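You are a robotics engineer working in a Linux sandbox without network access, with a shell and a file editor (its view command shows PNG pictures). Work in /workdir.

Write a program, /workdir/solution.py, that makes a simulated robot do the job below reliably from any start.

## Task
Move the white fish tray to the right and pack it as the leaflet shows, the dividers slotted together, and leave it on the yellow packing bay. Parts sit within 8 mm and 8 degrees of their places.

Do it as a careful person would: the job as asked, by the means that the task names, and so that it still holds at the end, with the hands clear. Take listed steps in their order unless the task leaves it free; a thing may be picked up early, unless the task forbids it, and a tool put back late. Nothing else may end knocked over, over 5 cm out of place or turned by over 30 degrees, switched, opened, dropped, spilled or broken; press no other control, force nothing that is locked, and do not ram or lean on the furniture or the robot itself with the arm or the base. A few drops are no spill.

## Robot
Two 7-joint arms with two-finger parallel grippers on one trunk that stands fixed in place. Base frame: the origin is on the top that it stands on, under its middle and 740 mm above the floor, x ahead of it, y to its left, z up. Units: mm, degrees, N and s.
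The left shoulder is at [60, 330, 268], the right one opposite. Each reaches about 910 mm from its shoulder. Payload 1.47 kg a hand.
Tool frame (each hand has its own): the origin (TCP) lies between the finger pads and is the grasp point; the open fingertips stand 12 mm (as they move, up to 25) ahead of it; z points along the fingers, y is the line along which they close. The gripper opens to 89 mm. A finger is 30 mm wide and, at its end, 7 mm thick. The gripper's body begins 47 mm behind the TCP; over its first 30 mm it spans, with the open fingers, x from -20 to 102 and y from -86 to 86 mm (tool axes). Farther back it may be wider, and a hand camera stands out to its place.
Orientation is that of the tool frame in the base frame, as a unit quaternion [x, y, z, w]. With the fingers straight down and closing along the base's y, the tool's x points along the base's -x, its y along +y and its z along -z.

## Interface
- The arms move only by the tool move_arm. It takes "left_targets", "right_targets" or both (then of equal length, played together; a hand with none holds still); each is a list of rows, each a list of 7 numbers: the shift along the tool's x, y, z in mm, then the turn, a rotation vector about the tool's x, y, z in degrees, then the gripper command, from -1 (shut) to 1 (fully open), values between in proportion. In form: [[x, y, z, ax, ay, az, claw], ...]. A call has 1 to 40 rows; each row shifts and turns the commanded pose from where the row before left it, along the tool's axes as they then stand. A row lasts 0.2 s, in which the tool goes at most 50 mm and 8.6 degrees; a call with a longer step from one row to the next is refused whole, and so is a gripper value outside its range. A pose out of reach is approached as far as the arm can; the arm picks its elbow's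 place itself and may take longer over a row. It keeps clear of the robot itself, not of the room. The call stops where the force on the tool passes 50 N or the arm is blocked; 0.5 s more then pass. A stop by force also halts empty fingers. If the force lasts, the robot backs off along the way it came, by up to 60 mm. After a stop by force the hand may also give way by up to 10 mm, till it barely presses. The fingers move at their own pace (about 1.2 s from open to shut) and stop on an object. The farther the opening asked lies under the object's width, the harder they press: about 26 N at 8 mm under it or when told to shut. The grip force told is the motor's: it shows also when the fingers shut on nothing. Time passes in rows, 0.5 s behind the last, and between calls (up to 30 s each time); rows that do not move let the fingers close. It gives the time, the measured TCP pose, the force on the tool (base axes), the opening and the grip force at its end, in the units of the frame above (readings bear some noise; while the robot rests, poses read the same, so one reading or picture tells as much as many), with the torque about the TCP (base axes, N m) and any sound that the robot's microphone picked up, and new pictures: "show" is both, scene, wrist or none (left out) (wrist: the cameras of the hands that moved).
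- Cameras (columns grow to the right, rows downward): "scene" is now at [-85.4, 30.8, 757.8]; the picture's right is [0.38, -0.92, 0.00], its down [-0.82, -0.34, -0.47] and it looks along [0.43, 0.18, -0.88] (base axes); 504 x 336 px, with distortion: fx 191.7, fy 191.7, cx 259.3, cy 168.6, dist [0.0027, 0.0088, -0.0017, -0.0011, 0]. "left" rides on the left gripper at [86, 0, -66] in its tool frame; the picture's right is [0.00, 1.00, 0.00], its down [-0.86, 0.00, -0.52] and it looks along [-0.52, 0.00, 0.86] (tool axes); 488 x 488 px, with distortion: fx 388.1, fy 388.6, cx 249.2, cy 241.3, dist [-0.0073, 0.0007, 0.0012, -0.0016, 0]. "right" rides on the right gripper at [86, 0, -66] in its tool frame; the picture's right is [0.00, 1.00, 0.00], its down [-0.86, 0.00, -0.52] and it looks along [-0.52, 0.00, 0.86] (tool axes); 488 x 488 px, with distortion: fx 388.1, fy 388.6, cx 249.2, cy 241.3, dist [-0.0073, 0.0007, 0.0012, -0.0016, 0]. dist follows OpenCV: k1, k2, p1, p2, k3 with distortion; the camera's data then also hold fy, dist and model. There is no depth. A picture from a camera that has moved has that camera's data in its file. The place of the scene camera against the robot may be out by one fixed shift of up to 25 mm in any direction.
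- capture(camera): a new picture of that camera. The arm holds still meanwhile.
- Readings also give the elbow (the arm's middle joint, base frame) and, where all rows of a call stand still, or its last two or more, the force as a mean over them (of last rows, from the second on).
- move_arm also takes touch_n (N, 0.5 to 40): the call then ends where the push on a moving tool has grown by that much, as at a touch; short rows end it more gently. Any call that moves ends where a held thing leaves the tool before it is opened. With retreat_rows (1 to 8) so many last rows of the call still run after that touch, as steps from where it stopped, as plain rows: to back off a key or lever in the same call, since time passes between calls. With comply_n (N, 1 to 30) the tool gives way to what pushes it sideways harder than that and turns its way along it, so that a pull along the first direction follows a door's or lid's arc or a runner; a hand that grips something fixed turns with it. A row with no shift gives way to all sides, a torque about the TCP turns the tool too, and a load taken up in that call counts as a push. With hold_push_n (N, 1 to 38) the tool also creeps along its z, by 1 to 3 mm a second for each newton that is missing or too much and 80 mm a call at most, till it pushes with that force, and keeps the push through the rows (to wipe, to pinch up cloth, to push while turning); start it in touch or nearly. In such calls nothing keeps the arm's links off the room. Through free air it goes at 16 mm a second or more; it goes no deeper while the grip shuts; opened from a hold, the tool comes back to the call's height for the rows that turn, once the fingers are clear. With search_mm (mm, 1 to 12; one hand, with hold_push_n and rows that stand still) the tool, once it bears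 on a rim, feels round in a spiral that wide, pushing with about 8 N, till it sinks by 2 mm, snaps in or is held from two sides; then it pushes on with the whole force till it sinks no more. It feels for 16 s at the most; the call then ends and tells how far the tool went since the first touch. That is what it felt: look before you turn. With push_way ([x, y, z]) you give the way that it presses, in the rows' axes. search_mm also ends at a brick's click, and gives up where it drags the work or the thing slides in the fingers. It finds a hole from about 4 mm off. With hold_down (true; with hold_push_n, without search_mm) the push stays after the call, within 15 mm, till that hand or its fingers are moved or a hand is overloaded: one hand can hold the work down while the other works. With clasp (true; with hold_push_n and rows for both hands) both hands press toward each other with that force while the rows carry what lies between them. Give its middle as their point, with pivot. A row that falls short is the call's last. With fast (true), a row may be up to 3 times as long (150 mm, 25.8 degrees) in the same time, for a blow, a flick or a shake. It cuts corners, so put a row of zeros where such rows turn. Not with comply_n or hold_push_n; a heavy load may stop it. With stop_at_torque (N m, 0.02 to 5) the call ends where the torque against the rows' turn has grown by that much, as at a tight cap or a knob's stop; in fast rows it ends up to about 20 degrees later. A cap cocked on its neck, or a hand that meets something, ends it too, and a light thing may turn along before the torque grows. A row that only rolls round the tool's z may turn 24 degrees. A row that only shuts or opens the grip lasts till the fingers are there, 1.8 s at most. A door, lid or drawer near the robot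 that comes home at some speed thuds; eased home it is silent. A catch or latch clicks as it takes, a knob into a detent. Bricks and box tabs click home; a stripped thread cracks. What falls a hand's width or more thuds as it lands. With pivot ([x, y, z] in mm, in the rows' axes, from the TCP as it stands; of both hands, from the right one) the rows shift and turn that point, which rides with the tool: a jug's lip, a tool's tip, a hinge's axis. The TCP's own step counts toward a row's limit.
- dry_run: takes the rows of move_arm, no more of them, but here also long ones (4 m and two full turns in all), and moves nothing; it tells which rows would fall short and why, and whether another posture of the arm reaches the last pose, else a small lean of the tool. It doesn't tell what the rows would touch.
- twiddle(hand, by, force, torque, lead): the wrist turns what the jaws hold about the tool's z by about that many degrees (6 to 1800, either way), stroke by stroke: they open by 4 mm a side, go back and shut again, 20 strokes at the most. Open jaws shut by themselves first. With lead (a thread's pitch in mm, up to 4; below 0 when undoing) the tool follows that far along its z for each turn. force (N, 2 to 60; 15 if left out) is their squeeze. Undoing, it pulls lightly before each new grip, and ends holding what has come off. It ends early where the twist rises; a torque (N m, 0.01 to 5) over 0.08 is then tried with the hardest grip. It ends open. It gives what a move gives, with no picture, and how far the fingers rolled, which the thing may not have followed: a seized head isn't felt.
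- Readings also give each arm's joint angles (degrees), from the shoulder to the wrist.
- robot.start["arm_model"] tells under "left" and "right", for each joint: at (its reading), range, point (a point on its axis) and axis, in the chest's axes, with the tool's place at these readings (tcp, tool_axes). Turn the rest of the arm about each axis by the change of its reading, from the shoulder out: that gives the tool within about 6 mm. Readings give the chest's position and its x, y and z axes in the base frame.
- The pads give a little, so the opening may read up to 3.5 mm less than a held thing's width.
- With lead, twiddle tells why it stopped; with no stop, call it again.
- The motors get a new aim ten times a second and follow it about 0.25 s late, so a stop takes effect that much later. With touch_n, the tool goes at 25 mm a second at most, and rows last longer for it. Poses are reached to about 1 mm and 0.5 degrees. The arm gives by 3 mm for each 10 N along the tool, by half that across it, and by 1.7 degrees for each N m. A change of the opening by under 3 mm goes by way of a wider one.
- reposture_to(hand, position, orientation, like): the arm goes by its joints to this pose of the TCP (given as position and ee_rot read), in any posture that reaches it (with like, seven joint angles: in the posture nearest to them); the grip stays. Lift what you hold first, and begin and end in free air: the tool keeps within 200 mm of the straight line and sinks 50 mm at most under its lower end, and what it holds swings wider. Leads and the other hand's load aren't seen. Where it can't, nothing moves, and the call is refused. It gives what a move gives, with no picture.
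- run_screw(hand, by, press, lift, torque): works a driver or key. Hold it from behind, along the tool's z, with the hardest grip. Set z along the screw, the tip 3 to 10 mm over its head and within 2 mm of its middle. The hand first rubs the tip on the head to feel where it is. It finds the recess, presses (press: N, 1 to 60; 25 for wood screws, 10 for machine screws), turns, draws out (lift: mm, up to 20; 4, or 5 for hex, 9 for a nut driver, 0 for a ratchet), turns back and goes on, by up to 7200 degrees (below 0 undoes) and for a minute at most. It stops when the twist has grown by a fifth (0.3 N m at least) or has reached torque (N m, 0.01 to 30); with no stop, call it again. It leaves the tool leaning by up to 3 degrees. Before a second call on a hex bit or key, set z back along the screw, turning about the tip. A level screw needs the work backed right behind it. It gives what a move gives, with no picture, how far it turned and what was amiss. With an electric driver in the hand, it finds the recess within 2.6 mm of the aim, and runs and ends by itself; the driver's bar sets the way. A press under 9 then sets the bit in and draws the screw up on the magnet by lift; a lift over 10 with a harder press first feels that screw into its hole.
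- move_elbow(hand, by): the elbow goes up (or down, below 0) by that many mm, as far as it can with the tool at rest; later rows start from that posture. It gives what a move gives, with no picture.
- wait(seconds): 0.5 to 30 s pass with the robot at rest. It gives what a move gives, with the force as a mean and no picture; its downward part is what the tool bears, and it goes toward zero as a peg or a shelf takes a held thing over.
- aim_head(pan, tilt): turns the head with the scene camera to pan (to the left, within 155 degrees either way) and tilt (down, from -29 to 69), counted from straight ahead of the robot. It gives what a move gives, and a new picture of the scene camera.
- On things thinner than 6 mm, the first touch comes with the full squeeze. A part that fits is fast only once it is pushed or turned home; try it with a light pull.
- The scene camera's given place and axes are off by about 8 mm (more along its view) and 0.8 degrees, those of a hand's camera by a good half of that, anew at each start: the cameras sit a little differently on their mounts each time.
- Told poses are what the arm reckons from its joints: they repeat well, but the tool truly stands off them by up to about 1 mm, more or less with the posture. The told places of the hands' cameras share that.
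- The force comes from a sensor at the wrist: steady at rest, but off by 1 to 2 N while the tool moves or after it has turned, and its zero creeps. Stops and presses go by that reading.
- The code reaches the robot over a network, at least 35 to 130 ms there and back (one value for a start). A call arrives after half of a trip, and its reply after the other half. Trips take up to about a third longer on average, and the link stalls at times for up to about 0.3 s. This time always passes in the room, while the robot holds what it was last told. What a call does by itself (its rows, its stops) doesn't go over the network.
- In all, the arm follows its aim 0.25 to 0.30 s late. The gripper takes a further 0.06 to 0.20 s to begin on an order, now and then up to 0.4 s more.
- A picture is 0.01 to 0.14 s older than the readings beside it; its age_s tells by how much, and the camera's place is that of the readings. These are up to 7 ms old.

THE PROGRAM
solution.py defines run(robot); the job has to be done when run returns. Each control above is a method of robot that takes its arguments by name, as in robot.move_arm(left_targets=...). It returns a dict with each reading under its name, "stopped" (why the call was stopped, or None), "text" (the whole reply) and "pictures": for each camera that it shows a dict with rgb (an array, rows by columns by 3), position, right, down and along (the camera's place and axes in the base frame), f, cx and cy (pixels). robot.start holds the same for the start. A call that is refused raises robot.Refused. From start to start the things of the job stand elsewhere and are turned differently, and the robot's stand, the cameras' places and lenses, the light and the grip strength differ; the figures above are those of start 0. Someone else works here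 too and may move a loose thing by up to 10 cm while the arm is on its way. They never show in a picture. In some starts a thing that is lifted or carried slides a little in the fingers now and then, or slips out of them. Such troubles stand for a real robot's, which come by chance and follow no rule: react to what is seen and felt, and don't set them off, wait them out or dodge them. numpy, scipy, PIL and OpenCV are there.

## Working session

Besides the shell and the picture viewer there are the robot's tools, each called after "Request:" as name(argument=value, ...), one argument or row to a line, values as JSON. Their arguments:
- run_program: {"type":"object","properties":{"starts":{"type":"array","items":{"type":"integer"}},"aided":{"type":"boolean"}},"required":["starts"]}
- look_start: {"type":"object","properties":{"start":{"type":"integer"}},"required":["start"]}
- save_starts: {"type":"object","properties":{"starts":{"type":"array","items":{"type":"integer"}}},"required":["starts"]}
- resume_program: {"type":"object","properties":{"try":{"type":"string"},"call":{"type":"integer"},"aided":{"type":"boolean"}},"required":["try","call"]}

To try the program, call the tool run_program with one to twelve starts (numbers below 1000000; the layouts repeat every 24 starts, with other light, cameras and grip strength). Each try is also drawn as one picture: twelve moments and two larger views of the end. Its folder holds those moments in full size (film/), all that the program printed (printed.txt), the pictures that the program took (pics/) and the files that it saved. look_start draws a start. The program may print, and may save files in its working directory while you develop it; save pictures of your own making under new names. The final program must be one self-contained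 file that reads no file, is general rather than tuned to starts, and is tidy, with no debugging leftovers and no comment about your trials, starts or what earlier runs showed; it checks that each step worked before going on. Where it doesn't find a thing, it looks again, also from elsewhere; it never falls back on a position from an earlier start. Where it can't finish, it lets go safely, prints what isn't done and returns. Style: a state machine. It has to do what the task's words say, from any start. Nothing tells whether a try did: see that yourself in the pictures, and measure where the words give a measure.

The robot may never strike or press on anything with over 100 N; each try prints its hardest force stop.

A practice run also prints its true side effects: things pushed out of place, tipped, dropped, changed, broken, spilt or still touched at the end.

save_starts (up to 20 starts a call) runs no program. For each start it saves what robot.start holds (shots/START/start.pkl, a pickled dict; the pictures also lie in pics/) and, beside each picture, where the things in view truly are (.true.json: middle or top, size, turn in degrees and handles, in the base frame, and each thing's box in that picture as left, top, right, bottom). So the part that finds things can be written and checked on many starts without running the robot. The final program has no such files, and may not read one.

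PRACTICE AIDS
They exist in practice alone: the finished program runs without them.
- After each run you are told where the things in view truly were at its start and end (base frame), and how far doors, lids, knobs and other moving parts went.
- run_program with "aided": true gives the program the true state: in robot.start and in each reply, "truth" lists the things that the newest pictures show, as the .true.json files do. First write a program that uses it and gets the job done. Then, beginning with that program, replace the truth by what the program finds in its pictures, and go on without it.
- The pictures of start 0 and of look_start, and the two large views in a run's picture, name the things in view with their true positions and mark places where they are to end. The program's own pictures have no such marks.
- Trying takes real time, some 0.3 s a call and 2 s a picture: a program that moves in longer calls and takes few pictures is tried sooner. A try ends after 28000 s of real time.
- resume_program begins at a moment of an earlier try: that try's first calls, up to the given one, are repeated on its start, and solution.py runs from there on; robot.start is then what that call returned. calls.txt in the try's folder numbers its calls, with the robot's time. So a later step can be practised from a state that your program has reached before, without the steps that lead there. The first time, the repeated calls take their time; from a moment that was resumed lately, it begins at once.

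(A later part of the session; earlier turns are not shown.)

View /tmp/e.png

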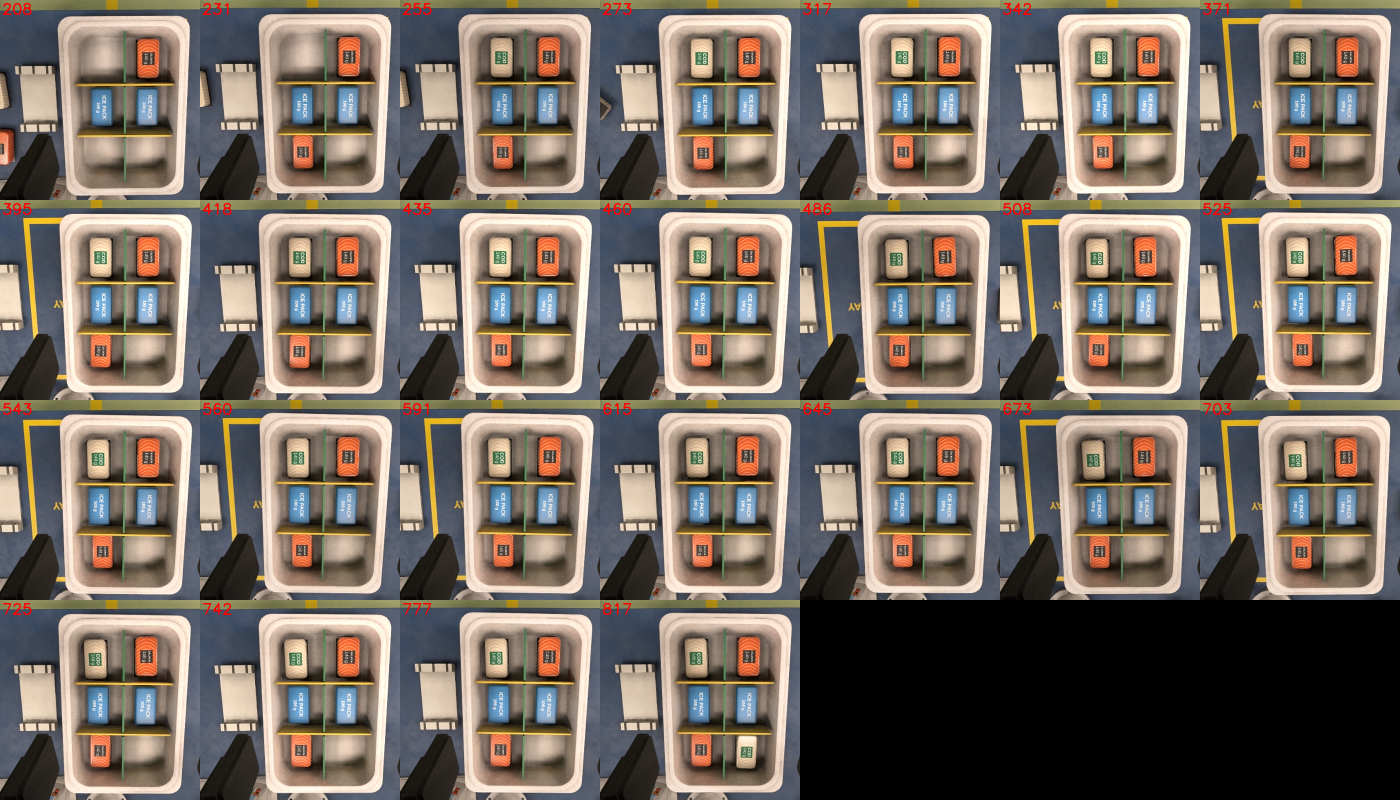

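```bash
cd /workdir && wc -l src/*.py solution.py && cat src/c_job.py
```

```text
   456 src/a_vision.py
   143 src/b_arm.py
   541 src/c_job.py
    65 src/z_dev.py
  1140 solution.py
  2345 total


# ---------------------------------------------------------------- the job

FLOOR, RIM, WALL = 21.0, 110.0, 24.0
MOUTH = ring(342, 218, RIM, 20)
TRAY_GRIP = place(0, -125, 88)
SLOT, COLUMN, ROW = 58.4, 116.7, 56.5
LEAFLET = [
    (LONG, place(0, 0, FLOOR)),
    (SHORT, place(SLOT, 0, FLOOR, 90)), (SHORT, place(-SLOT, 0, FLOOR, 90)),
    (ICE, place(0, -ROW, FLOOR)), (ICE, place(0, ROW, FLOOR)),
    (SALMON, place(COLUMN, -ROW, FLOOR)), (SALMON, place(-COLUMN, ROW, FLOOR)),
    (COD, place(COLUMN, ROW, FLOOR)), (COD, place(-COLUMN, -ROW, FLOOR)),
]
IN_TRAY = {ICE: PACKED_ICE}
FOOT_RADIUS = 81.5
TABLE_EDGE = 620.0
KNUCKLE_HEIGHT = 72.0
PARKED = place(330, -420, 330)
# Where to look, to the left of the bay's middle: the dividers' rack, the packs, and the place that the tray came from.
RACK, STOCK, SPARE = 230.0, 390.0, -340.0


def around(point, reach):
    return point[0] - reach, min(point[0] + reach, TABLE_EDGE), point[1] - reach, point[1] + reach


def grasp(part, along=0.0, pitch=0.0):
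    """The hand's pose for gripping a part across its uppermost face."""
    face = part.face if part.face.tilt > 6 else part.face.level
    depth = 20 if part.width < 10 else 15
    return face @ place(along, 0, 7 - depth, pitch=pitch) @ place(z=tip_reach(part.width) - 7)


def hand_gap(kind):
    """How far from a part's middle each hand grips when both hold it."""
    return min(35.0, kind.size[0] / 4)


class Job:
    """The state machine: each state is a method that returns the next one."""

    def __init__(self, robot):
        self.robot = robot
        self.left, self.right = Arm(robot, "left"), Arm(robot, "right")
        self.bay = self.tray = None
        self.leeway = 0.0
        self.step = 0
        self.placed, self.fallen = {}, set()
        self.part = self.first_hold = self.missed = None
        self.tries = Counter()

    def run(self):
        state = self.prepare
        while state:
            try:
                state = state()
            except (Setback, self.robot.Refused) as trouble:
                print(f"{state.__name__}: {trouble}")
                state = self.recover if self.may_try("recover", 40) else self.finish

    def may_try(self, what, limit):
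        self.tries[what] += 1
        return self.tries[what] <= limit

    @property
    def kind(self):
        return LEAFLET[self.step][0]

    @property
    def seat(self):
        return LEAFLET[self.step][1]

    @property
    def berth(self):
        """Where the tray belongs: as near the bay's middle as the left arm's foot allows, less any leeway."""
        overlap = SHOULDER[0] + FOOT_RADIUS + TRAY.size[0] / 2 - self.bay.p[0]
        return self.bay + (max(overlap, 0), -self.leeway, 0)

    @property
    def missing(self):
        """The kinds of the parts that were fetched but are not in their places, the latest first."""
        steps = [step for step in range(len(LEAFLET)) if self.tries[step] and step not in self.placed]
        return list(dict.fromkeys(LEAFLET[step][0] for step in reversed(steps)))

    # ---- states of the job

    def prepare(self):
        self.left.rise(400)
        self.right.rise(330)
        self.left.unwind(place(400, 560, 380, pitch=10))
        self.right.unwind(PARKED)
        return self.find_bay

    def find_bay(self):
        """Finds the bay, and from several views of its tape how the left camera sits."""
        if not self.may_try("bay", 3):
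            return self.finish
        for y in (250, 400, 100):
            self.left.move(viewpoint((340, y, 0), 520))
            pictures = [self.left.look()]
            rough = search(BAY, pictures[0], around((340, y), 200), np.arange(-20, 21, 2))
            if not rough:
                continue
            middle, corner = rough[0].p, rough[0]((190, 110, 0))
            for view in (viewpoint(middle, 400, 85, 0), viewpoint(corner, 290, 60, 10),
                         viewpoint(corner, 290, -40, 10), viewpoint(middle, 400, -85, 0)):
                self.left.move(view)
                pictures.append(self.left.look())
            bay = fit([Sighting(BAY, rough[0])], pictures, (20, 12, 6, 3, 2), [self.left.camera])
            if bay.match > 0.45:
                self.bay = bay.pose
                for seen in find_standing(LONG, pictures[0], around(self.bay.p, 260)):
                    self.make_room(seen, seen.pose.p)
                return self.inspect
        raise Setback("the packing bay is not to be seen")

    def inspect(self):
        """Looks at the tray and what is in it, and picks the next thing to do."""
        top_view = self.locate_tray()
        if not agree(self.tray, self.berth, 5, 2) and self.may_try("tray", 12):
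            return self.move_tray
        side_view = self.watch()
        fit([Sighting(TRAY, self.tray, np.zeros(6))], [side_view], cameras=[self.right.camera])
        self.check_seats(top_view, side_view)
        if len(self.placed) == len(LEAFLET):
            return self.finish
        self.step = min(set(range(len(LEAFLET))) - set(self.placed))
        if not self.may_try(self.step, 15):
            return self.finish
        for seen in self.placed.values():
            top_view.hide_thing(seen)
        if any(patches(IN_TRAY.get(kind, kind).cue, top_view, around(self.tray.p, 220)) for kind in self.missing):
            return self.search_tray
        return self.find_part

    def move_tray(self):
        """Slides the tray along the table by its wall, pinched lightly since the foam is brittle."""
        arm = self.right
        arm.asked_opening = 50
        self.left.move(viewpoint(self.tray.p + (0, 30, 0), 540, 60, 15))
        for _ in range(4):
            aimed = self.tray @ TRAY_GRIP
            arm.move(aimed.at_height(CLEAR_HEIGHT), aimed.at_height(RIM + 35), exact=True)
            self.track_tray(self.left.look())
            if agree(aimed, self.tray @ TRAY_GRIP, 4, 2):
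                break
        if not arm.feel(self.tray @ TRAY_GRIP):
            raise Setback("the fingers met the tray's rim")
        self.track_tray(self.left.look())
        if not agree(arm.pose, self.tray @ TRAY_GRIP, 6, 3):
            raise Setback("the tray has moved")
        arm.grip(WALL + 6)
        arm.grip(WALL - 2)
        short = self.berth + (8, -15, 0)
        squared = short + (0, 0.8 * (self.tray.p[1] - short.p[1]), 0)
        pace = 3 if self.placed else 10
        arm.move(squared @ TRAY_GRIP, stride=pace, swing=pace / 5)
        self.left.move(viewpoint(self.berth.p, 540, 60, 15))
        arm.move(short @ TRAY_GRIP, stride=pace)
        for _ in range(3):
            self.tray = (arm.pose @ TRAY_GRIP.inverse()).level.at_height(0)
            self.track_tray(self.left.look())
            if agree(self.tray, self.berth, 1.2, 0.5):
                break
            arm.feel(self.berth @ self.tray.inverse() @ arm.pose, swing=0.5)
        arm.grip(50)
        arm.rise(CLEAR_HEIGHT)
        self.take_watch()
        return self.inspect

    def find_part(self):
        """Looks over the table for the part that the leaflet shows next."""
        kind = self.kind
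        if kind in self.fallen or self.tries[self.step] % 4 == 0:
            return self.search_table
        first = (0, RACK - 40) if kind in DIVIDERS else (0, STOCK)
        for number, (ahead, left) in enumerate([first, (60, STOCK - 100), (-60, STOCK + 80), (0, SPARE)]):
            target = self.beside_bay(left) + (ahead, 0, 0)
            picture = self.survey(kind, viewpoint(target, 480, pitch=26), unwind=not number)
            found = [s for s in find_standing(kind, picture, around(target, 300), 4) if not self.in_tray(s)]
            found = [s for s in found if s.match * s.in_view > 0.65 * max(t.match * t.in_view for t in found)]
            if found:
                handy = self.tray((2 * self.seat.p[0] * (kind not in DIVIDERS), 0, 0))
                self.part = min(found, key=lambda s: np.linalg.norm(s.pose.p - handy))
                return self.inspect if self.make_room(self.part, self.part.pose.p) else self.approach
        return self.search_table

    def approach(self):
        """Hovers over the part and looks at it again from close by."""
        arm, thin = self.left, self.kind in DIVIDERS
        arm.asked_opening = self.part.width + 14
        for _ in range(4):
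            aimed, hand = self.part.pose, self.part_grasp()
            arm.move(hand.at_height(CLEAR_HEIGHT + 40), hand + (100 if thin else 70) * UP)
            self.part = fit([Sighting(self.kind, aimed, (0, 5, 0, 0, 0, 2) if thin else ON_LEVEL)], [arm.look()])
            if self.part.match < 0.5:
                break
            if agree(aimed, self.part.pose, 6, 4):
                return self.pick
        raise Setback(f"the {self.kind.name} is not where it was")

    def pick(self):
        """Grips the part and lifts it. Beside a flat one, the fingertips feel for what it lies on."""
        arm, part, hand = self.left, self.part, self.part_grasp()
        if self.missed and agree(self.missed, part.face, 5, 10):
            self.missed = None
            return self.jostle
        self.missed = part.face
        arm.asked_opening = part.width + 14
        above = hand @ place(z=35)
        if not agree(arm.pose, above, 90, 10):
            arm.move(above + 150 * UP, above + 80 * UP)
        if not arm.feel(above, stride=5) or not arm.feel(hand):
            depth = tip_reach(arm.opening) - part.face.inverse()(arm.pose.p)[2]
            if depth < min(part.depth - 5, 8):
                raise Setback(f"the fingers have no room beside the {part.kind.name}")
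            arm.move(arm.pose @ place(z=tip_reach(part.width) - tip_reach(arm.opening) - 1))
        if not part.turns:
            part.pose = facing(part.pose)
        arm.take(part, part.width)
        self.first_hold, self.missed = arm.held, None
        arm.move(arm.pose @ place(z=25), stride=8)
        height = RIM + part.depth + (110 if part.pose.tilt > 6 else 20)
        arm.carry(part.face.level.at_height(height) @ part.face.inverse() @ part.pose)
        return self.deliver()

    def slot_in(self):
        """Lowers a divider past the rim askew, where its ends have room, then squares it and seats it."""
        arm = self.left
        askew = place(yaw=10 if self.kind is LONG else -15)
        arm.carry(self.tray @ place(z=RIM + 15, yaw=20))
        side_view = self.watch()
        self.track_tray(side_view)
        self.check_hold(side_view, (8, 4, 2))
        seat = self.tray @ self.seat
        arm.carry(seat.at_height(RIM + 20) @ askew, seat.at_height(RIM + 6) @ askew, exact=True)
        way = [seat.at_height(RIM - 9) @ askew, seat.at_height(RIM - 9)]
        if not arm.feel(*(pose @ arm.held.inverse() for pose in way), stride=1.5, swing=1):
            raise Setback(f"the {self.kind.name} met the rim")
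        arm.carry(way[-1], exact=True)
        arm.feel(seat.at_height(FLOOR - 4) @ arm.held.inverse(), stride=2, force=5)
        if (arm.pose @ arm.held).p[2] > FLOOR + 11:
            raise Setback(f"the {self.kind.name} does not go home")
        arm.let_go(18)
        if self.kind is SHORT:
            self.leeway = 0.0
        return self.inspect

    def lay_in(self):
        """Lowers a pack as far into its cell as the knuckles allow, leaning away from the wall."""
        arm = self.left
        lean = place(roll=math.copysign(4, self.seat.p[1]))
        arm.carry((self.tray @ self.seat).at_height(RIM + 20) @ lean)
        self.track_tray(self.watch())
        self.check_hold(arm.look(), (30, 16, 8, 4))
        seat = self.tray @ self.seat @ lean
        arm.carry(seat.at_height(RIM + 20), seat.at_height(RIM + 8), exact=True)
        lowest = (seat @ arm.held.inverse()).at_height(KNUCKLE_HEIGHT + 3 * (self.seat.p[0] < 0))
        if not arm.feel(lowest):
            if arm.pose.p[2] > lowest.p[2] + 8:
                raise Setback(f"the {self.kind.name} does not go into its cell")
            arm.move(arm.pose + 3 * UP)
        self.track_tray(self.watch())
        if not agree(seat, self.tray @ self.seat @ lean, 4, 3):
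            raise Setback("the tray has moved")
        arm.let_go(5)
        self.leeway = 0.0
        return self.inspect

    # ---- states for parts that have fallen or lie badly

    def search_tray(self):
        """Finds what lies out of place in the tray, and how to get at it."""
        pictures = self.look_around(TRAY, self.tray.p)
        for picture in pictures:
            picture.hide_all_but(self.tray(TRAY.outlines[0][1]))
            for seen in self.placed.values():
                picture.hide_thing(seen)
        for kind in self.missing:
            self.part = part = find_lying(IN_TRAY.get(kind, kind), pictures, around(self.tray.p, 220), FLOOR)
            if not part:
                continue
            part.kind = kind
            if part.face.p[2] + abs(part.face.R[2, 0]) * kind.size[0] / 2 > FLOOR + 50:
                return self.pick
            if kind in DIVIDERS and self.placed:
                self.part, self.missed = self.placed[max(self.placed)], None
                return self.pick
            if kind in DIVIDERS and abs(part.face.p[1] - self.tray.p[1]) < 18:
                return self.pick
            return self.nudge
        return self.find_part

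    def search_table(self):
        """Finds the next part on the table, however it lies."""
        for left in (RACK, STOCK, SPARE) if self.kind in DIVIDERS else (STOCK, RACK, SPARE):
            target = self.beside_bay(left)
            pictures = self.look_around(self.kind, target)
            for picture in pictures:
                picture.hide(self.tray(MOUTH))
            area = around(target, 260)
            self.part = part = find_lying(self.kind, pictures, area)
            if not part and self.kind in PORTIONS:
                self.part = part = find_toppled(self.kind, pictures, area)
            if not part:
                continue
            if self.make_room(part, part.face.p):
                return self.inspect
            propped = part.depth < 10 and abs(part.face.R[2, 1]) > 0.2 and part.face.p[2] < 28
            return self.jostle if propped else self.pick
        self.leeway = 0.0 if self.leeway else 100.0
        raise Setback(f"no {self.kind.name} is to be seen, unless the tray hides it")

    def nudge(self):
        """Slides a pack to the middle of its cell, or a flat divider to the middle of the tray."""
        face = self.part.face.level
        seats = [(self.tray @ seat).at_height(face.p[2]) for kind, seat in LEAFLET if kind is self.part.kind]
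        if self.part.kind in DIVIDERS:
            aside = face.p[1] - self.tray.p[1]
            start = place(*face.p, roll=0.25 * aside) + (0, -0.25 * aside, 0)
            self.left.drag(start, start + (self.tray.p - face.p) * (1, 1, 0))
        elif near := [seat for seat in seats if agree(face, seat, 50, 95)]:
            self.left.drag(face, near[0])
        else:
            print(f"The {self.part.kind.name} lies in another cell, where the fingers cannot grip it")
            return self.finish
        return self.inspect

    def jostle(self):
        """Makes room for the fingers: slides a pack to and fro, rakes a divider down from what it leans on."""
        part, face = self.part, self.part.face
        if part.kind not in DIVIDERS:
            self.left.drag(*(face.level @ place(y=across) for across in (0, 16, -16, 0)))
            return self.inspect
        outward = np.sign(face.p[1] - self.tray.p[1])
        beyond_rack = face.p[1] > self.beside_bay(RACK + 45)[1]
        if abs(face.R[2, 1]) > 0.2:
            side = np.sign(face.R[2, 1] if part.turns % 2 else -face.R[2, 1])
        else:
            side = -1 if beyond_rack else outward
        shift = face.level.R @ (0, -side * (30 if beyond_rack or self.in_tray(part) else 65), 0)
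        if not self.make_room(part, face.p + shift):
            behind = place(*face((0, side * part.width / 2, 0)), face.yaw, roll=20 * side) @ place(y=11 * side)
            self.left.drag(behind, behind + shift)
        return self.inspect

    def hand_over(self):
        """Turns the part's top toward the right hand, which takes it the right way up."""
        top = self.left.held.R[:, 2]
        spot = place(*self.beside_bay(SPARE + 100) + 260 * UP, yaw=18)
        turn = place(yaw=-90 * (top[1] > 0.7))
        self.right.unwind(PARKED)
        self.left.move(spot.at_height(self.left.pose.p[2]), spot @ turn, spot @ turn @ turn,
                       spot @ place(roll=-45 if abs(top[1]) > 0.7 else -90) @ turn @ turn, stride=20, swing=5)
        pose = facing(self.left.pose @ self.left.held)
        upright = Sighting(self.part.kind, Pose())
        along = pose.inverse()(self.left.pose.p)[0]
        hand = pose @ grasp(upright, along - math.copysign(2 * hand_gap(upright.kind), along))
        self.right.asked_opening = upright.width + 18
        self.right.move(hand @ place(z=120), hand @ place(z=35), exact=True)
        if not self.right.feel(hand):
            raise Setback(f"the right hand met the {upright.kind.name}")
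        self.right.take(Sighting(upright.kind, pose), upright.width)
        self.left.let_go(7)
        self.left.move(self.left.pose + (0, 100, 60))
        self.left.unwind(viewpoint(self.beside_bay(RACK / 2), 520, pitch=22))
        return self.set_aside

    def set_aside(self):
        """Puts the held part down level on a free part of the table, to be picked afresh."""
        arm = self.right if self.right.held else self.left
        if arm is self.left:
            self.right.unwind(PARKED)
        held = Sighting(self.part.kind, arm.held)
        spot = place(*self.beside_bay(SPARE - 45 * (self.tries["aside"] % 3))) + held.depth * UP
        self.tries["aside"] += 1
        hand = spot @ held.face.inverse()
        arm.move(hand + (RIM + 20) * UP, hand + 75 * UP, stride=22, exact=True)
        arm.feel(hand + -12 * UP, stride=2, force=5)
        arm.let_go(14)
        self.leeway = 0.0
        return self.inspect

    def recover(self):
        """After a setback: goes on with what a hand still holds, else frees the hands and looks again."""
        for arm in (self.right, self.left):
            if arm.held:
                arm.grip(arm.asked_opening)
                if not arm.still_holds:
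                    arm.held = None
                    self.fallen.add(self.part.kind)
            if not arm.held and arm.pose.p[2] < CLEAR_HEIGHT - 10:
                arm.grip(arm.opening + 6)
                arm.move(arm.pose @ place(z=40), stride=10)
        for arm in (self.right, self.left):
            arm.rise(CLEAR_HEIGHT)
        if self.left.held and self.may_try(("deliver", self.step, self.tries[self.step]), 1):
            return self.deliver()
        if self.left.held or self.right.held:
            return self.set_aside
        self.right.unwind(PARKED)
        return self.inspect if self.bay else self.find_bay

    def finish(self):
        """Sets down what is still held, takes the hands clear and tells what is not done."""
        for arm in (self.right, self.left):
            with suppress(Setback, self.robot.Refused):
                if arm.held:
                    arm.feel(arm.pose.at_height(tip_reach(arm.opening)))
                if arm.held or arm.pose.p[2] < CLEAR_HEIGHT - 10:
                    arm.let_go(8)
        self.leeway = 0.0
        if not (self.tray and agree(self.tray, self.berth, 15, 5)):
            print("Not done: the tray is not on the packing bay")
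        for step, (kind, seat) in enumerate(LEAFLET):
            if step not in self.placed or not agree(self.placed[step].pose, self.tray @ seat, 8, 8):
                print(f"Not done: part {step + 1} ({kind.name}) is not in its place")
        return None

    # ---- choices

    def beside_bay(self, left):
        return np.array([self.berth.p[0], self.bay.p[1] + left, 0.0])

    def in_tray(self, seen):
        return np.all(abs((self.tray.inverse() @ seen.pose @ seen.kind.middle).p[:2]) < np.array(TRAY.size[:2]) / 2)

    def make_room(self, part, spot):
        """Has the tray slid aside if the knuckles could not pass it to grip the part at that spot."""
        needed = 53 if part.width < 10 else 92
        gap = self.berth.inverse()(spot)[1] - TRAY.size[1] / 2
        if self.tray and self.in_tray(part) or not -TRAY.size[1] / 2 < gap < needed:
            return False
        self.leeway += needed + 10 - gap
        return True

    def part_grasp(self):
        """How to grip the part, so that the hand has room where the part is to go."""
        slope = self.part.face.R[2, 0]
        if self.part.turns and abs(slope) > 0.15:
            return grasp(self.part, math.copysign(min(85, self.part.kind.size[0] / 2 - 23), slope))
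        if self.part.turns:
            return grasp(self.part, hand_gap(self.part.kind))
        if self.part.kind in DIVIDERS:
            return grasp(self.part, 28 * (self.part.kind is SHORT))
        return grasp(self.part, pitch=-15 * (self.seat.p[0] < 0))

    def deliver(self):
        """The state that deals with the part in the left hand."""
        if self.part.turns:
            return self.hand_over
        if self.part.kind is not self.kind or self.part in self.placed.values():
            return self.set_aside
        return self.slot_in if self.kind in DIVIDERS else self.lay_in

    # ---- looks

    def survey(self, kind, view, unwind=False):
        """A picture by the left camera, fit for seeking a thing of that kind."""
        if view.p[1] < self.right.pose.p[1] + 220:
            self.right.unwind(PARKED)
        self.left.asked_opening = FULL_OPENING
        if unwind:
            self.left.unwind(view)
        else:
            self.left.move(view)
        picture = self.left.look()
        if kind is SHORT:
            picture.hide_tape(self.bay)
        return picture

    def look_around(self, kind, target):
        views = viewpoint(target, 480, pitch=26), viewpoint(target, 460, 65, 10), viewpoint(target, 460, -45, 15)
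        return [self.survey(kind, view, unwind=view is views[0]) for view in views]

    def locate_tray(self):
        """Finds the tray with the left camera and returns the picture that shows it."""
        spots = [self.beside_bay(left) for left in (-220, 0, -380)]
        for spot in ([self.tray.p] if self.tray else []) + spots:
            picture = self.survey(TRAY, viewpoint(spot, 520, pitch=22))
            with suppress(Setback):
                self.track_tray(picture)
                return picture
        raise Setback("the tray is not to be seen")

    def track_tray(self, picture):
        found = [fit([Sighting(TRAY, self.tray)], [picture])] if self.tray else []
        if not found or found[0].match < 0.6:
            found += find_standing(TRAY, picture, (150, 520, -300, 420), least=0.4)
        best = max(found, key=lambda seen: seen.match, default=None)
        if not best or best.match < 0.4 or best.in_view < 0.6:
            raise Setback("the tray is not where it was")
        self.tray = facing(best.pose)

    def take_watch(self):
        """Puts the right hand where its camera sees the tray from the side."""
        view = viewpoint(self.tray.p + 90 * UP, 480, -62, -22)
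        if not agree(self.right.pose, view, 10, 3):
            self.right.asked_opening = FULL_OPENING
            self.right.move(view)

    def watch(self):
        self.take_watch()
        return self.right.look()

    def check_seats(self, top_view, side_view):
        """Notes which parts are in their places."""
        for picture in (top_view, side_view):
            picture.hide_all_but(self.tray(MOUTH))
        self.placed = {}
        for step, (kind, seat) in enumerate(LEAFLET):
            goal = Sighting(kind, self.tray @ seat)
            if kind in DIVIDERS:
                seen = fit([Sighting(kind, goal.pose, (0, 3, 3, 0, 0, 2))], [top_view, side_view], (8, 4, 2))
                seen.pose.p[2] = max(seen.pose.p[2], FLOOR)
                limits = (4.5, 2) if step == self.step == 0 else (8, 5)
            else:
                seen = fit([Sighting(IN_TRAY.get(kind, kind), goal.pose, (8, 8, 0, 0, 0, 8))], [top_view])
                limits = (6.5, 7) if self.tries[step] < 4 else (30, 30)
            if seen.match > 0.28 and agree(seen.pose, goal.pose, *limits):
                self.placed[step] = seen

    def check_hold(self, picture, reaches):
        """Measures how the part has slid in the left hand."""
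        arm = self.left
        expected = arm.pose @ arm.held
        seen = Sighting(IN_TRAY.get(self.kind, self.kind), expected, (3, 0.5, 3, 0.3, 2, 0.3))
        if self.kind in DIVIDERS:
            align(seen, [picture], (20, 0, 5, 0, 4, 0))
        if fit([seen], [picture], reaches).match < 0.3:
            raise Setback(f"the {self.kind.name} is not in the hand as it should be")
        arm.held = arm.held.nudged(expected.step_to(seen.pose) * (1, 0, 1, 0, 1, 0))
        slide = self.first_hold.inverse().step_to(arm.held.inverse())
        if abs(slide[0]) > 14 or abs(slide[4]) > 12:
            raise Setback(f"the {self.kind.name} has slid too far in the fingers")


def run(robot):
    Job(robot).run()
```

```bash
cd /workdir && cat runs/032_start415/printed.txt; ls runs/032_start415/pics | tail -80 | tr '\n' ' '
```

```text
lay_in: stopped in row 9 (left hand): the held thing left the tool; the commanded pose is now the measured one
search_table: no cod portion is to be seen, unless the tray hides it
search_table: no cod portion is to be seen, unless the tray hides it
search_table: no cod portion is to be seen, unless the tray hides it
search_table: no cod portion is to be seen, unless the tray hides it
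search_table: no cod portion is to be seen, unless the tray hides it
search_table: no cod portion is to be seen, unless the tray hides it
lay_in: stopped in row 10 (left hand): the held thing left the tool; the commanded pose is now the measured one
Not done: part 5 (ice pack) is not in its place
Not done: part 8 (cod portion) is not in its place
698_left.json 698_left.png 700_left.json 700_left.png 703_left.json 703_left.png 707_left.json 707_left.png 709_left.json 709_left.png 715_left.json 715_left.png 717_left.json 717_left.png 719_left.json 719_left.png 725_left.json 725_left.png 726_right.json 726_right.png 728_left.json 728_left.png 730_left.json 730_left.png 733_left.json 733_left.png 742_left.json 742_left.png 744_right.json 744_right.png 746_left.json 746_left.png 748_left.json 748_left.png 750_left.json 750_left.png 752_left.json 752_left.png 754_left.json 754_left.png 756_left.json 756_left.png 759_left.json 759_left.png 761_left.json 761_left.png 763_left.json 763_left.png 777_left.json 777_left.png 779_right.json 779_right.png 781_left.json 781_left.png 783_left.json 783_left.png 785_left.json 785_left.png 787_left.json 787_left.png 789_left.json 789_left.png 791_left.json 791_left.png 794_left.json 794_left.png 796_left.json 796_left.png 798_left.json 798_left.png 808_right.json 808_right.png 809_left.json 809_left.png 812_right.json 812_right.png 817_left.json 817_left.png 818_right.json 818_right.png 
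```

```bash
cd /workdir && cat src/a_vision.py
```

```text
"""Slide the fish tray onto the packing bay and pack it as the leaflet shows.

Units are mm, degrees and N. Things are found by fitting their outlines to colour edges.
"""
import itertools
import math
from collections import Counter
from contextlib import suppress

import cv2
import numpy as np
from scipy.optimize import least_squares
from scipy.spatial.transform import Rotation

UP = np.array([0.0, 0.0, 1.0])


# ---------------------------------------------------------------- geometry

class Pose:
    """A rigid frame: origin p and axes R."""

    def __init__(self, p=(0, 0, 0), R=np.eye(3)):
        self.p, self.R = np.array(p, float), np.array(R, float)

    def __matmul__(self, other):
        return Pose(self(other.p), self.R @ other.R)

    def __call__(self, points):
        return np.asarray(points, float) @ self.R.T + self.p

    def __add__(self, shift):
        return Pose(self.p + shift, self.R)

    def inverse(self):
        return Pose(-self.p @ self.R, self.R.T)

    def nudged(self, step):
        """This frame after a shift and a rotation vector in its own axes."""
        return self @ Pose(step[:3], cv2.Rodrigues(np.radians(np.array(step[3:], float)))[0])

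    def step_to(self, other):
        step = self.inverse() @ other
        return np.r_[step.p, Rotation.from_matrix(step.R).as_rotvec(degrees=True)]

    def at_height(self, z):
        return Pose([*self.p[:2], z], self.R)

    @property
    def level(self):
        return place(*self.p, self.yaw)

    @property
    def yaw(self):
        return math.degrees(math.atan2(self.R[1, 0], self.R[0, 0]))

    @property
    def tilt(self):
        return math.degrees(math.acos(np.clip(self.R[2, 2], -1, 1)))


def place(x=0.0, y=0.0, z=0.0, yaw=0.0, pitch=0.0, roll=0.0):
    """An upright frame; pitch raises its +x end, roll raises its +y side."""
    return Pose((x, y, z), Rotation.from_euler("ZXY", [yaw, roll, -pitch], degrees=True).as_matrix())


def ring(length, width, z, radius=0.0):
    """Points round a level rectangle with rounded corners."""
    arc = np.radians(np.linspace(0, 90, 5 if radius else 1))
    return [(sx * (length / 2 - radius + radius * math.cos(a)), sy * (width / 2 - radius + radius * math.sin(a)), z)
            for sx in (-1, 1) for sy in (-1, 1) for a in arc]


def lattice(size):
    """Points spread evenly through a box of that size about the origin."""
    counts = np.ceil(np.array(size) / (12, 16, 9))
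    return np.array(list(itertools.product(*((np.arange(n) + 0.5) / n - 0.5 for n in counts)))) * size


def facing(pose):
    """Of a thing's two equal poses, end for end, the one that points away from the robot."""
    return pose if abs(pose.yaw) <= 90 else pose @ place(yaw=180)


def agree(a, b, distance, angle):
    step = a.step_to(b)
    return np.linalg.norm(step[:3]) < distance and np.linalg.norm(step[3:]) < angle


def tip_reach(opening):
    """How far the fingertips stand ahead of the TCP."""
    return math.sqrt(55 ** 2 - (opening / 2 - 9) ** 2) - 30


# ---------------------------------------------------------------- things

class Kind:
    """A kind of thing. Its frame lies under its middle, x along its length.

    outlines: (colour, corners of a convex solid, 1 if the colour is inside it or -1 if around it).
    levels: heights at which its footprint shows the first outline's colour.
    bare: points that lack that colour, and so tell its top from its bottom.
    cue: a colour of it that stands out from the tray.
    """

    def __init__(self, name, size, levels, *outlines, bare=(), cue=None):
        self.name, self.size, self.levels = name, size, levels
        self.outlines = [(colour, np.array(points, float), side) for colour, points, side in outlines]
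        self.colour = outlines[0][0]
        self.bare, self.cue = np.array(list(bare), float), cue or self.colour
        self.middle = place(z=size[2] / 2)


TAPE = 14.3
FILLET = ring(92.6, 52, 5.7, 10) + ring(91.6, 51.7, 26.4, 9.5) + ring(86.5, 46, 30, 7)
BRICK = ring(98, 53.4, 5, 5.5) + ring(97.2, 53.4, 19.5, 5.5) + ring(90.6, 48.5, 24, 4)
LABEL = ring(29.8, 29.8, 30)
UNDERSIDE = list(itertools.product((-36, -26, 26, 36), (-15, 0, 15), [0]))
LETTERING = list(itertools.product(range(-30, 31, 3), range(-12, 13, 3), [24]))
BAY = Kind("packing bay", (444, 320, 0), [0],
           ("yellow", ring(444, 320, 0), 1), ("yellow", ring(444 - 2 * TAPE, 320 - 2 * TAPE, 0), -1))
TRAY = Kind("fish tray", (400, 275, 110), [100],
            ("white", ring(400, 274, 7, 27) + ring(400.5, 275, 100, 27) + ring(380.5, 252, 110, 34), 1))
LONG = Kind("long divider", (344, 4, 70), [25, 64], ("green", ring(344, 4, 0) + ring(344, 4, 70), 1),
            bare=itertools.product((-58.4, 58.4), [0], range(40, 68, 4)))
SHORT = Kind("short divider", (219, 4, 70), [25, 64], ("yellow", ring(219, 4, 0) + ring(219, 4, 70), 1),
             bare=itertools.product([0], [0], range(4, 32, 4)))
ICE = Kind("ice pack", (98, 54, 24), [20], ("blue", BRICK, 1), bare=LETTERING)
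PACKED_ICE = Kind("ice pack", (98, 54, 24), [20], ("any blue", BRICK, 1), bare=LETTERING)
SALMON = Kind("salmon portion", (94, 52, 30), [24], ("orange", FILLET, 1), ("black", LABEL, 1), bare=UNDERSIDE)
COD = Kind("cod portion", (94, 52, 30), [24], ("cream", FILLET, 1), ("green", LABEL, 1), bare=UNDERSIDE, cue="green")
UPTURNED = Kind("upturned portion", (98, 56, 30), [30], ("dark", ring(98, 56, 30), 1))
DIVIDERS, PORTIONS = (LONG, SHORT), (SALMON, COD)


# ---------------------------------------------------------------- vision

TABLE_CHROMA = np.array([-0.235, 0.265])
HAND_CAMERA = Pose((86, 0, 66), np.array([[0, -1, 0], [-0.856, 0, 0.517], [-0.517, 0, -0.856]]).T)
MOUNT_PLAY = (3, 3, 4, 0.4, 0.4, 0.4)
ON_LEVEL = (50, 50, 0, 0, 0, 30)
CELL = 4.0


def sample(image, pixels, beyond=0.0):
    pixels = pixels.astype(np.float32)
    return cv2.remap(image, pixels[..., 0], pixels[..., 1], cv2.INTER_LINEAR, borderValue=beyond)


class Camera:
    """What is learnt about a camera: how it sits on its mount, and its colour cast."""

    def __init__(self):
        self.mount = np.zeros(6)
        self.cast = None


class Picture:
    def __init__(self, data, camera, opening=None):
        self.data, self.camera = data, camera
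        axes = np.column_stack([data["right"], data["down"], data["along"]])
        self.told = Pose(data["position"], Rotation.from_matrix(axes).as_matrix())
        self.rgb = cv2.GaussianBlur(np.asarray(data["rgb"], np.float32), (0, 0), 0.7)
        logs = np.log(self.rgb + 4)
        chroma = logs[..., ::2] - logs[..., 1:2]
        table = np.linalg.norm(chroma - TABLE_CHROMA, axis=2) < 0.25
        table &= self.rgb[..., 1] < 130
        if camera.cast is None and table.mean() > 0.08:
            camera.cast = np.median(chroma[table], axis=0) - TABLE_CHROMA
        self.chroma = chroma if camera.cast is None else chroma - camera.cast
        self.masks = {}
        self.clear = np.zeros(self.rgb.shape[:2], np.float32)
        self.clear[3:-3, 3:-3] = 1
        if opening is not None:
            self.hide_fingers(opening)

    def shade(self, points):
        """An image that is 1 where the convex solid with these corners shows."""
        hull = cv2.convexHull(np.round(self.project(points)).astype(np.int32))
        return cv2.fillConvexPoly(np.zeros_like(self.clear), hull, 1)

    def hide(self, points):
        self.clear *= 1 - self.shade(points)

    def hide_all_but(self, points):
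        self.clear *= self.shade(points)

    def hide_thing(self, seen):
        length, width, height = seen.kind.size
        self.hide(seen.pose(ring(length + 10, width + 8, -3) + ring(length + 10, width + 8, height + 3)))

    def hide_fingers(self, opening):
        hand = self.told @ HAND_CAMERA.inverse()
        for side in (-1, 1):
            self.hide(hand([(x, side * (opening / 2 + y), z - tip_reach(opening))
                            for x in (-17, 17) for y, z in ((-1, -1), (9, -1), (16, 8), (-1, 50), (36, 50))]))

    def hide_tape(self, bay):
        """Keeps the bay's tape from passing for a yellow divider."""
        corners = np.array(ring(BAY.size[0] - TAPE, BAY.size[1] - TAPE, 0))
        for strip in ([0, 1], [1, 3], [3, 2], [2, 0]):
            self.hide(bay(np.vstack(corners[strip, None] + ring(TAPE + 6, TAPE + 6, 0))))

    def project(self, points, mount=None):
        eye = self.told.nudged(self.camera.mount if mount is None else mount)
        ahead = (points - eye.p) @ eye.R
        x, y = np.moveaxis(np.clip(ahead[..., :2] / np.maximum(ahead[..., 2:], 1), -50, 50), -1, 0)
        k1, k2, p1, p2, k3 = self.data.get("dist", np.zeros(5))
        rr = x * x + y * y
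        bent = rr < 3
        swell = rr * (k1 + rr * (k2 + rr * k3))
        u = x + bent * (x * swell + 2 * p1 * x * y + p2 * (rr + 2 * x * x))
        v = y + bent * (y * swell + 2 * p2 * x * y + p1 * (rr + 2 * y * y))
        return np.stack([self.data["f"] * u + self.data["cx"],
                         self.data.get("fy", self.data["f"]) * v + self.data["cy"]], -1)

    def mask(self, colour):
        if colour not in self.masks:
            red, blue = self.chroma[..., 0], self.chroma[..., 1]
            light = self.rgb.max(axis=2)
            glare = self.rgb.min(axis=2) > 235
            mask = {
                "yellow": lambda: (blue < 0.1 * (light > 200) - 0.5) & (red > -0.15) & (red < 0.36) & (light > 45),
                "green": lambda: (red < -0.27) & (blue < -0.08) & (light > 25),
                "orange": lambda: (red > 0.3) & (red + 0.55 * blue > 0.08) & (light > 50),
                "blue": lambda: ((red < -0.42) & (blue > 0.05) & (light > 40)
                                 | (red < -0.2) & (blue > 0.1) & (light > 180)),
                "any blue": lambda: (blue - red > 0.3) & (blue > 0.08),
                "black": lambda: (abs(red) < 0.25) & (abs(blue) < 0.25) & (light < 150),
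                "dark": lambda: (blue - red < 0.25) & (light < 70),
                "white": lambda: (abs(red) < 0.12) & (abs(blue) < 0.13) & (light > 70) | glare,
                "cream": lambda: (abs(red - 0.06) < 0.13) & (abs(blue + 0.14) < 0.2) & (light > 85) | glare,
            }[colour]().astype(np.uint8)
            if colour == "orange":
                mask = cv2.morphologyEx(mask, cv2.MORPH_CLOSE, np.ones((5, 5), np.uint8))
                cv2.drawContours(mask, cv2.findContours(mask, cv2.RETR_EXTERNAL, cv2.CHAIN_APPROX_SIMPLE)[0], -1, 1, -1)
            self.masks[colour] = mask.astype(np.float32)
        return self.masks[colour]

    def likelihood(self, colour):
        """The colour's mask, softened, and undecided where the view is not clear."""
        return 0.5 + (cv2.GaussianBlur(self.mask(colour), (0, 0), 0.8) - 0.5) * self.clear


class Edges:
    """Points along one outline of a thing, matched with the colour edges of one picture."""

    def __init__(self, picture, outline, pose, reach):
        colour, corners, side = outline
        pixels = picture.project(pose(corners))
        hull = cv2.convexHull(pixels.astype(np.float32), returnPoints=False)[:, 0]
        points, normals = [], []
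        for a, b in zip(hull, np.roll(hull, -1)):
            run = pixels[b] - pixels[a]
            length = np.linalg.norm(run) + 1e-6
            count = int(np.clip(max(length / 4, min(length, 24 / len(hull))), 1, 80))
            points.append(corners[a] + np.outer((np.arange(count) + 0.5) / count, corners[b] - corners[a]))
            normals.append(np.tile(side * np.array([run[1], -run[0]]) / length, (count, 1)))
        points, normals = np.vstack(points), np.vstack(normals)
        expected = picture.project(pose(points))
        offsets = np.arange(-reach - 2, reach + 2.1, 0.5)
        lines = expected[:, None] + offsets[:, None] * normals[:, None]
        shades = 100 * picture.chroma if colour == "any blue" else picture.rgb
        shades, inside, clear = (sample(image, lines) for image in (shades, picture.mask(colour), picture.clear))
        slope = np.linalg.norm(shades[:, 4:-2] - shades[:, 2:-4], axis=2)
        before, here, after = slope[:, :-2], slope[:, 1:-1], slope[:, 2:]
        merit = here * (here >= before) * (here > after) * (here > 4)
        merit *= (inside[:, :-8] - inside[:, 8:] > 0.4) * (clear[:, 4:-4] > 0.99)
        best = np.arange(len(points)), np.argmax(merit / (1 + (offsets[4:-4] / reach) ** 2), axis=1)
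        peak = 0.25 * (after - before)[best] / np.maximum((2 * here - before - after)[best], 1e-6)
        found = merit[best] > 0
        self.picture, self.points, self.normals = picture, points[found], normals[found]
        self.pixels = (expected + (offsets[4:-4][best[1]] + peak)[:, None] * normals)[found]
        self.total, self.in_view = len(points), int((clear[:, len(offsets) // 2] > 0.99).sum())

    def misses(self, pose, mount=None):
        return np.sum((self.picture.project(pose(self.points), mount) - self.pixels) * self.normals, axis=1)


class Sighting:
    """A thing as it is believed to lie. freedom: how far each of its six coordinates may be off."""

    def __init__(self, kind, pose, freedom=ON_LEVEL):
        self.kind, self.pose, self.freedom = kind, pose, np.array(freedom, float)
        self.match = self.in_view = self.cover = 0.0

    @property
    def turns(self):
        """The quarter turns about its length from its top to its uppermost face."""
        return round(math.atan2(-self.pose.R[2, 1], self.pose.R[2, 2]) / (math.pi / 2)) % 4

    @property
    def width(self):
        return self.kind.size[1 + self.turns % 2]

    @property
    def depth(self):
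        return self.kind.size[2 - self.turns % 2]

    @property
    def face(self):
        """The frame on the middle of its uppermost face."""
        return facing(self.pose @ self.kind.middle @ place(roll=90 * self.turns) @ place(z=self.depth / 2))

    def doubt(self, pictures):
        """How much of its colour shows where it should be bare."""
        points = self.pose(self.kind.bare)
        return np.mean([sample(p.likelihood(self.kind.colour), p.project(points)[None]) for p in pictures])


def fit(sightings, pictures, reaches=(14, 8, 4, 2), cameras=()):
    """Refines the sightings, and the mounts of the given cameras, till outlines and edges agree."""
    guesses = [s.pose for s in sightings]
    scales = np.array([s.freedom for s in sightings] + [MOUNT_PLAY for _ in cameras])
    free = scales > 0

    def unpack(x):
        steps = np.zeros(scales.shape)
        steps[free] = x * scales[free]
        return [g.nudged(step) for g, step in zip(guesses, steps)], dict(zip(cameras, steps[len(guesses):]))

    def residuals(x):
        poses, mounts = unpack(x)
        misses = np.concatenate([e.misses(pose, mounts.get(e.picture.camera))
                                 for pose, group in zip(poses, edges) for e in group]) / (reach / 4)
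        return np.r_[np.sign(misses) * np.sqrt(np.log1p(misses ** 2)), x]

    x = np.zeros(free.sum())
    for reach in reaches:
        edges = [[Edges(picture, outline, s.pose, reach) for outline in s.kind.outlines for picture in pictures]
                 for s in sightings]
        x = least_squares(residuals, x, method="lm", xtol=1e-4, ftol=1e-4, x_scale=1.0).x
        poses, mounts = unpack(x)
        for s, pose in zip(sightings, poses):
            s.pose = pose
        for camera, mount in mounts.items():
            camera.mount = mount
    for s, group in zip(sightings, edges):
        counts = np.array([((abs(e.misses(s.pose)) < 0.75 * reach).sum(), e.in_view, e.total) for e in group])
        hits, in_view, total = counts.reshape(-1, len(pictures), 3).sum(axis=1).T
        s.match, s.in_view = np.mean(hits / np.maximum(in_view, 8)), in_view.sum() / total.sum()
    return sightings[0]


def align(sighting, pictures, spread, floor=-math.inf, rounds=16, count=400):
    """Moves a rough sighting, by about the spread, to where it covers most of its colour and least else."""
    kind, guess, best = sighting.kind, sighting.pose @ sighting.kind.middle, np.zeros((1, 6))
    size, body = np.array(kind.size), lattice(kind.size)
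    views = [(picture, picture.likelihood(kind.colour)) for picture in pictures]
    chance = np.random.default_rng(0)
    for share in np.geomspace(1, 0.02, rounds):
        steps = np.vstack([best, chance.choice(best, count) + share * chance.normal(size=(count, 6)) * spread])
        middles = guess.p + steps[:, :3] @ guess.R.T
        axes = guess.R @ Rotation.from_rotvec(steps[:, 3:], degrees=True).as_matrix()
        points = middles[:, None] + body @ axes.swapaxes(1, 2)
        covers = np.array([sample(image, picture.project(points), 0.5).mean(axis=1) for picture, image in views])
        sights = np.array([np.einsum("ni,nij->nj", picture.told.p - middles, axes) for picture in pictures])
        areas = abs(sights) @ (1 / size) / np.linalg.norm(sights, axis=2) ** 3
        sunk = np.maximum(floor - points[..., 2].min(axis=1), 0)
        order = np.argsort(np.sum(areas * (0.5 + 0.02 * sunk - covers), axis=0))
        best = steps[order[:count // 25]]
    sighting.pose, sighting.cover = guess.nudged(best[0]) @ kind.middle.inverse(), covers[:, order[0]].mean()
    return sighting


def ground(area, height=0.0, border=0.0):
    """A level grid of points over area = (x from, x to, y from, y to)."""
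    xs, ys = (np.arange(low - border, high + border, CELL) for low, high in (area[:2], area[2:]))
    return np.stack(np.meshgrid(xs, ys, [height], indexing="ij"), -1)[:, :, 0]


def footprint(kind, yaw):
    """A kernel that answers 1 to the kind's footprint, standing clear, in a view from above."""
    length, width = kind.size[0], max(kind.size[1], 1.5 * CELL)
    half = math.ceil((math.hypot(length, width) / 2 + 25) / CELL)
    grid = np.mgrid[-half:half + 1, -half:half + 1].T.swapaxes(0, 1) * CELL @ place(yaw=yaw).R[:2, :2]
    outside = np.max(abs(grid) - [length / 2, width / 2], axis=2)
    body, margin = outside < 0, (outside > 7) & (outside < 19)
    if kind is BAY:
        body, margin = body & (outside > -TAPE), margin | (abs(outside + TAPE + 13) < 6)
    return (body / body.sum() - margin / margin.sum()).astype(np.float32)


def search(kind, picture, area, yaws, count=1):
    """The likeliest rough poses of things of a kind that stand on the table within the area."""
    points = ground(area, border=kind.size[0] / 2 + 40)
    mask = picture.mask(kind.colour) * picture.clear
    above = np.min([sample(mask, picture.project(points + level * UP)) for level in kind.levels], axis=0)
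    answers = np.array([cv2.filter2D(above, -1, footprint(kind, yaw), borderType=cv2.BORDER_CONSTANT) for yaw in yaws])
    best = answers.max(axis=0) * np.all((points[..., :2] >= area[::2]) & (points[..., :2] <= area[1::2]), axis=2)
    poses = []
    while len(poses) < count and best.max() > 0.12:
        i, j = np.unravel_index(best.argmax(), best.shape)
        poses.append(place(*points[i, j], yaws[answers[:, i, j].argmax()]))
        near = abs(poses[-1].inverse()(points)[..., :2]) < (0.95 * kind.size[0], 0.7 * kind.size[1] + 15)
        best[near.all(axis=2)] = 0
    return poses


def patches(colour, picture, area, height=30.0):
    """The middles of a colour's patches within the area, turned along their length, the largest first."""
    points = ground(area, height)
    above = (sample(picture.mask(colour) * picture.clear, picture.project(points)) > 0.5).astype(np.uint8)
    count, labels = cv2.connectedComponents(cv2.dilate(above, np.ones((3, 3))))
    groups = sorted((points[labels * above == label] for label in range(1, count)), key=len, reverse=True)
    poses = []
    for group in groups:
        if len(group) >= 15:
            middle, (length, width), yaw = cv2.minAreaRect(group[:, :2].astype(np.float32))
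            poses.append(place(*middle, height, yaw + 90 * (width > length)))
    return poses


def find_standing(kind, picture, area, count=1, least=0.5):
    """Sightings of things of a kind that stand upright on the table or in the rack."""
    found = []
    for pose in search(kind, picture, area, np.arange(-90, 90, 2 if kind in DIVIDERS else 6), count):
        if kind in DIVIDERS:
            seen = align(Sighting(kind, pose + 4 * UP, (1, 3, 0, 0, 0, 1)), [picture], (30, 3, 0, 0, 0, 1))
            if seen.cover > 0.9:
                found.append(fit([seen], [picture], (6, 4, 2)))
        else:
            found.append(fit([Sighting(kind, pose)], [picture]))
    return [seen for seen in found if seen.match > least and seen.in_view > 0.6]


def find_lying(kind, pictures, area, floor=0.0):
    """The best sighting of a thing of a kind, whichever way up it lies, or None."""
    def merit(seen):
        return seen.match + 0.3 * seen.in_view - seen.doubt(pictures) + 0.03 * seen.pose.R[2, 2]

    roughs = patches(kind.colour, pictures[0], area, floor + 30)[:4]
    if kind.cue != kind.colour:
        roughs += [rough @ place(yaw=yaw) for rough in patches(kind.cue, pictures[0], area)[:2] for yaw in (0, 90)]
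    found = []
    for rough, roll in itertools.product(roughs, (0, 60, 120) if kind in DIVIDERS else (0, 90)):
        guess = Sighting(kind, rough @ place(roll=roll) @ kind.middle.inverse())
        seen = align(guess, pictures, (20, 20, 20, 20, 10, 10), floor)
        if seen.cover > 0.6:
            for flip in (0, 180):
                pose = seen.pose @ kind.middle @ place(roll=flip) @ kind.middle.inverse()
                found.append(fit([Sighting(kind, pose, (3, 3, 3, 3, 2, 2))], pictures, (8, 4, 2)))
    return max((seen for seen in found if seen.match > 0.5 and seen.in_view > 0.3), key=merit, default=None)


def find_toppled(kind, pictures, area):
    """The sighting of a portion that rests upside down or on its side, its label out of view, or None."""
    on_side = Kind(kind.name, (94, 24, 56), [50], (kind.colour, ring(91, 24, 50, 3), 1))
    found = find_standing(UPTURNED, pictures[0], area, 1, 0.65) or find_standing(on_side, pictures[0], area, 3, 0.65)
    if not found:
        return None
    best = max(found, key=lambda seen: seen.match)
    if best.kind is UPTURNED:
        return Sighting(kind, best.pose @ place(z=30, roll=180))
    ways = [Sighting(kind, best.pose @ place(z=28, roll=roll) @ place(z=-18)) for roll in (90, -90)]
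    return min(ways, key=lambda seen: seen.doubt(pictures))
```

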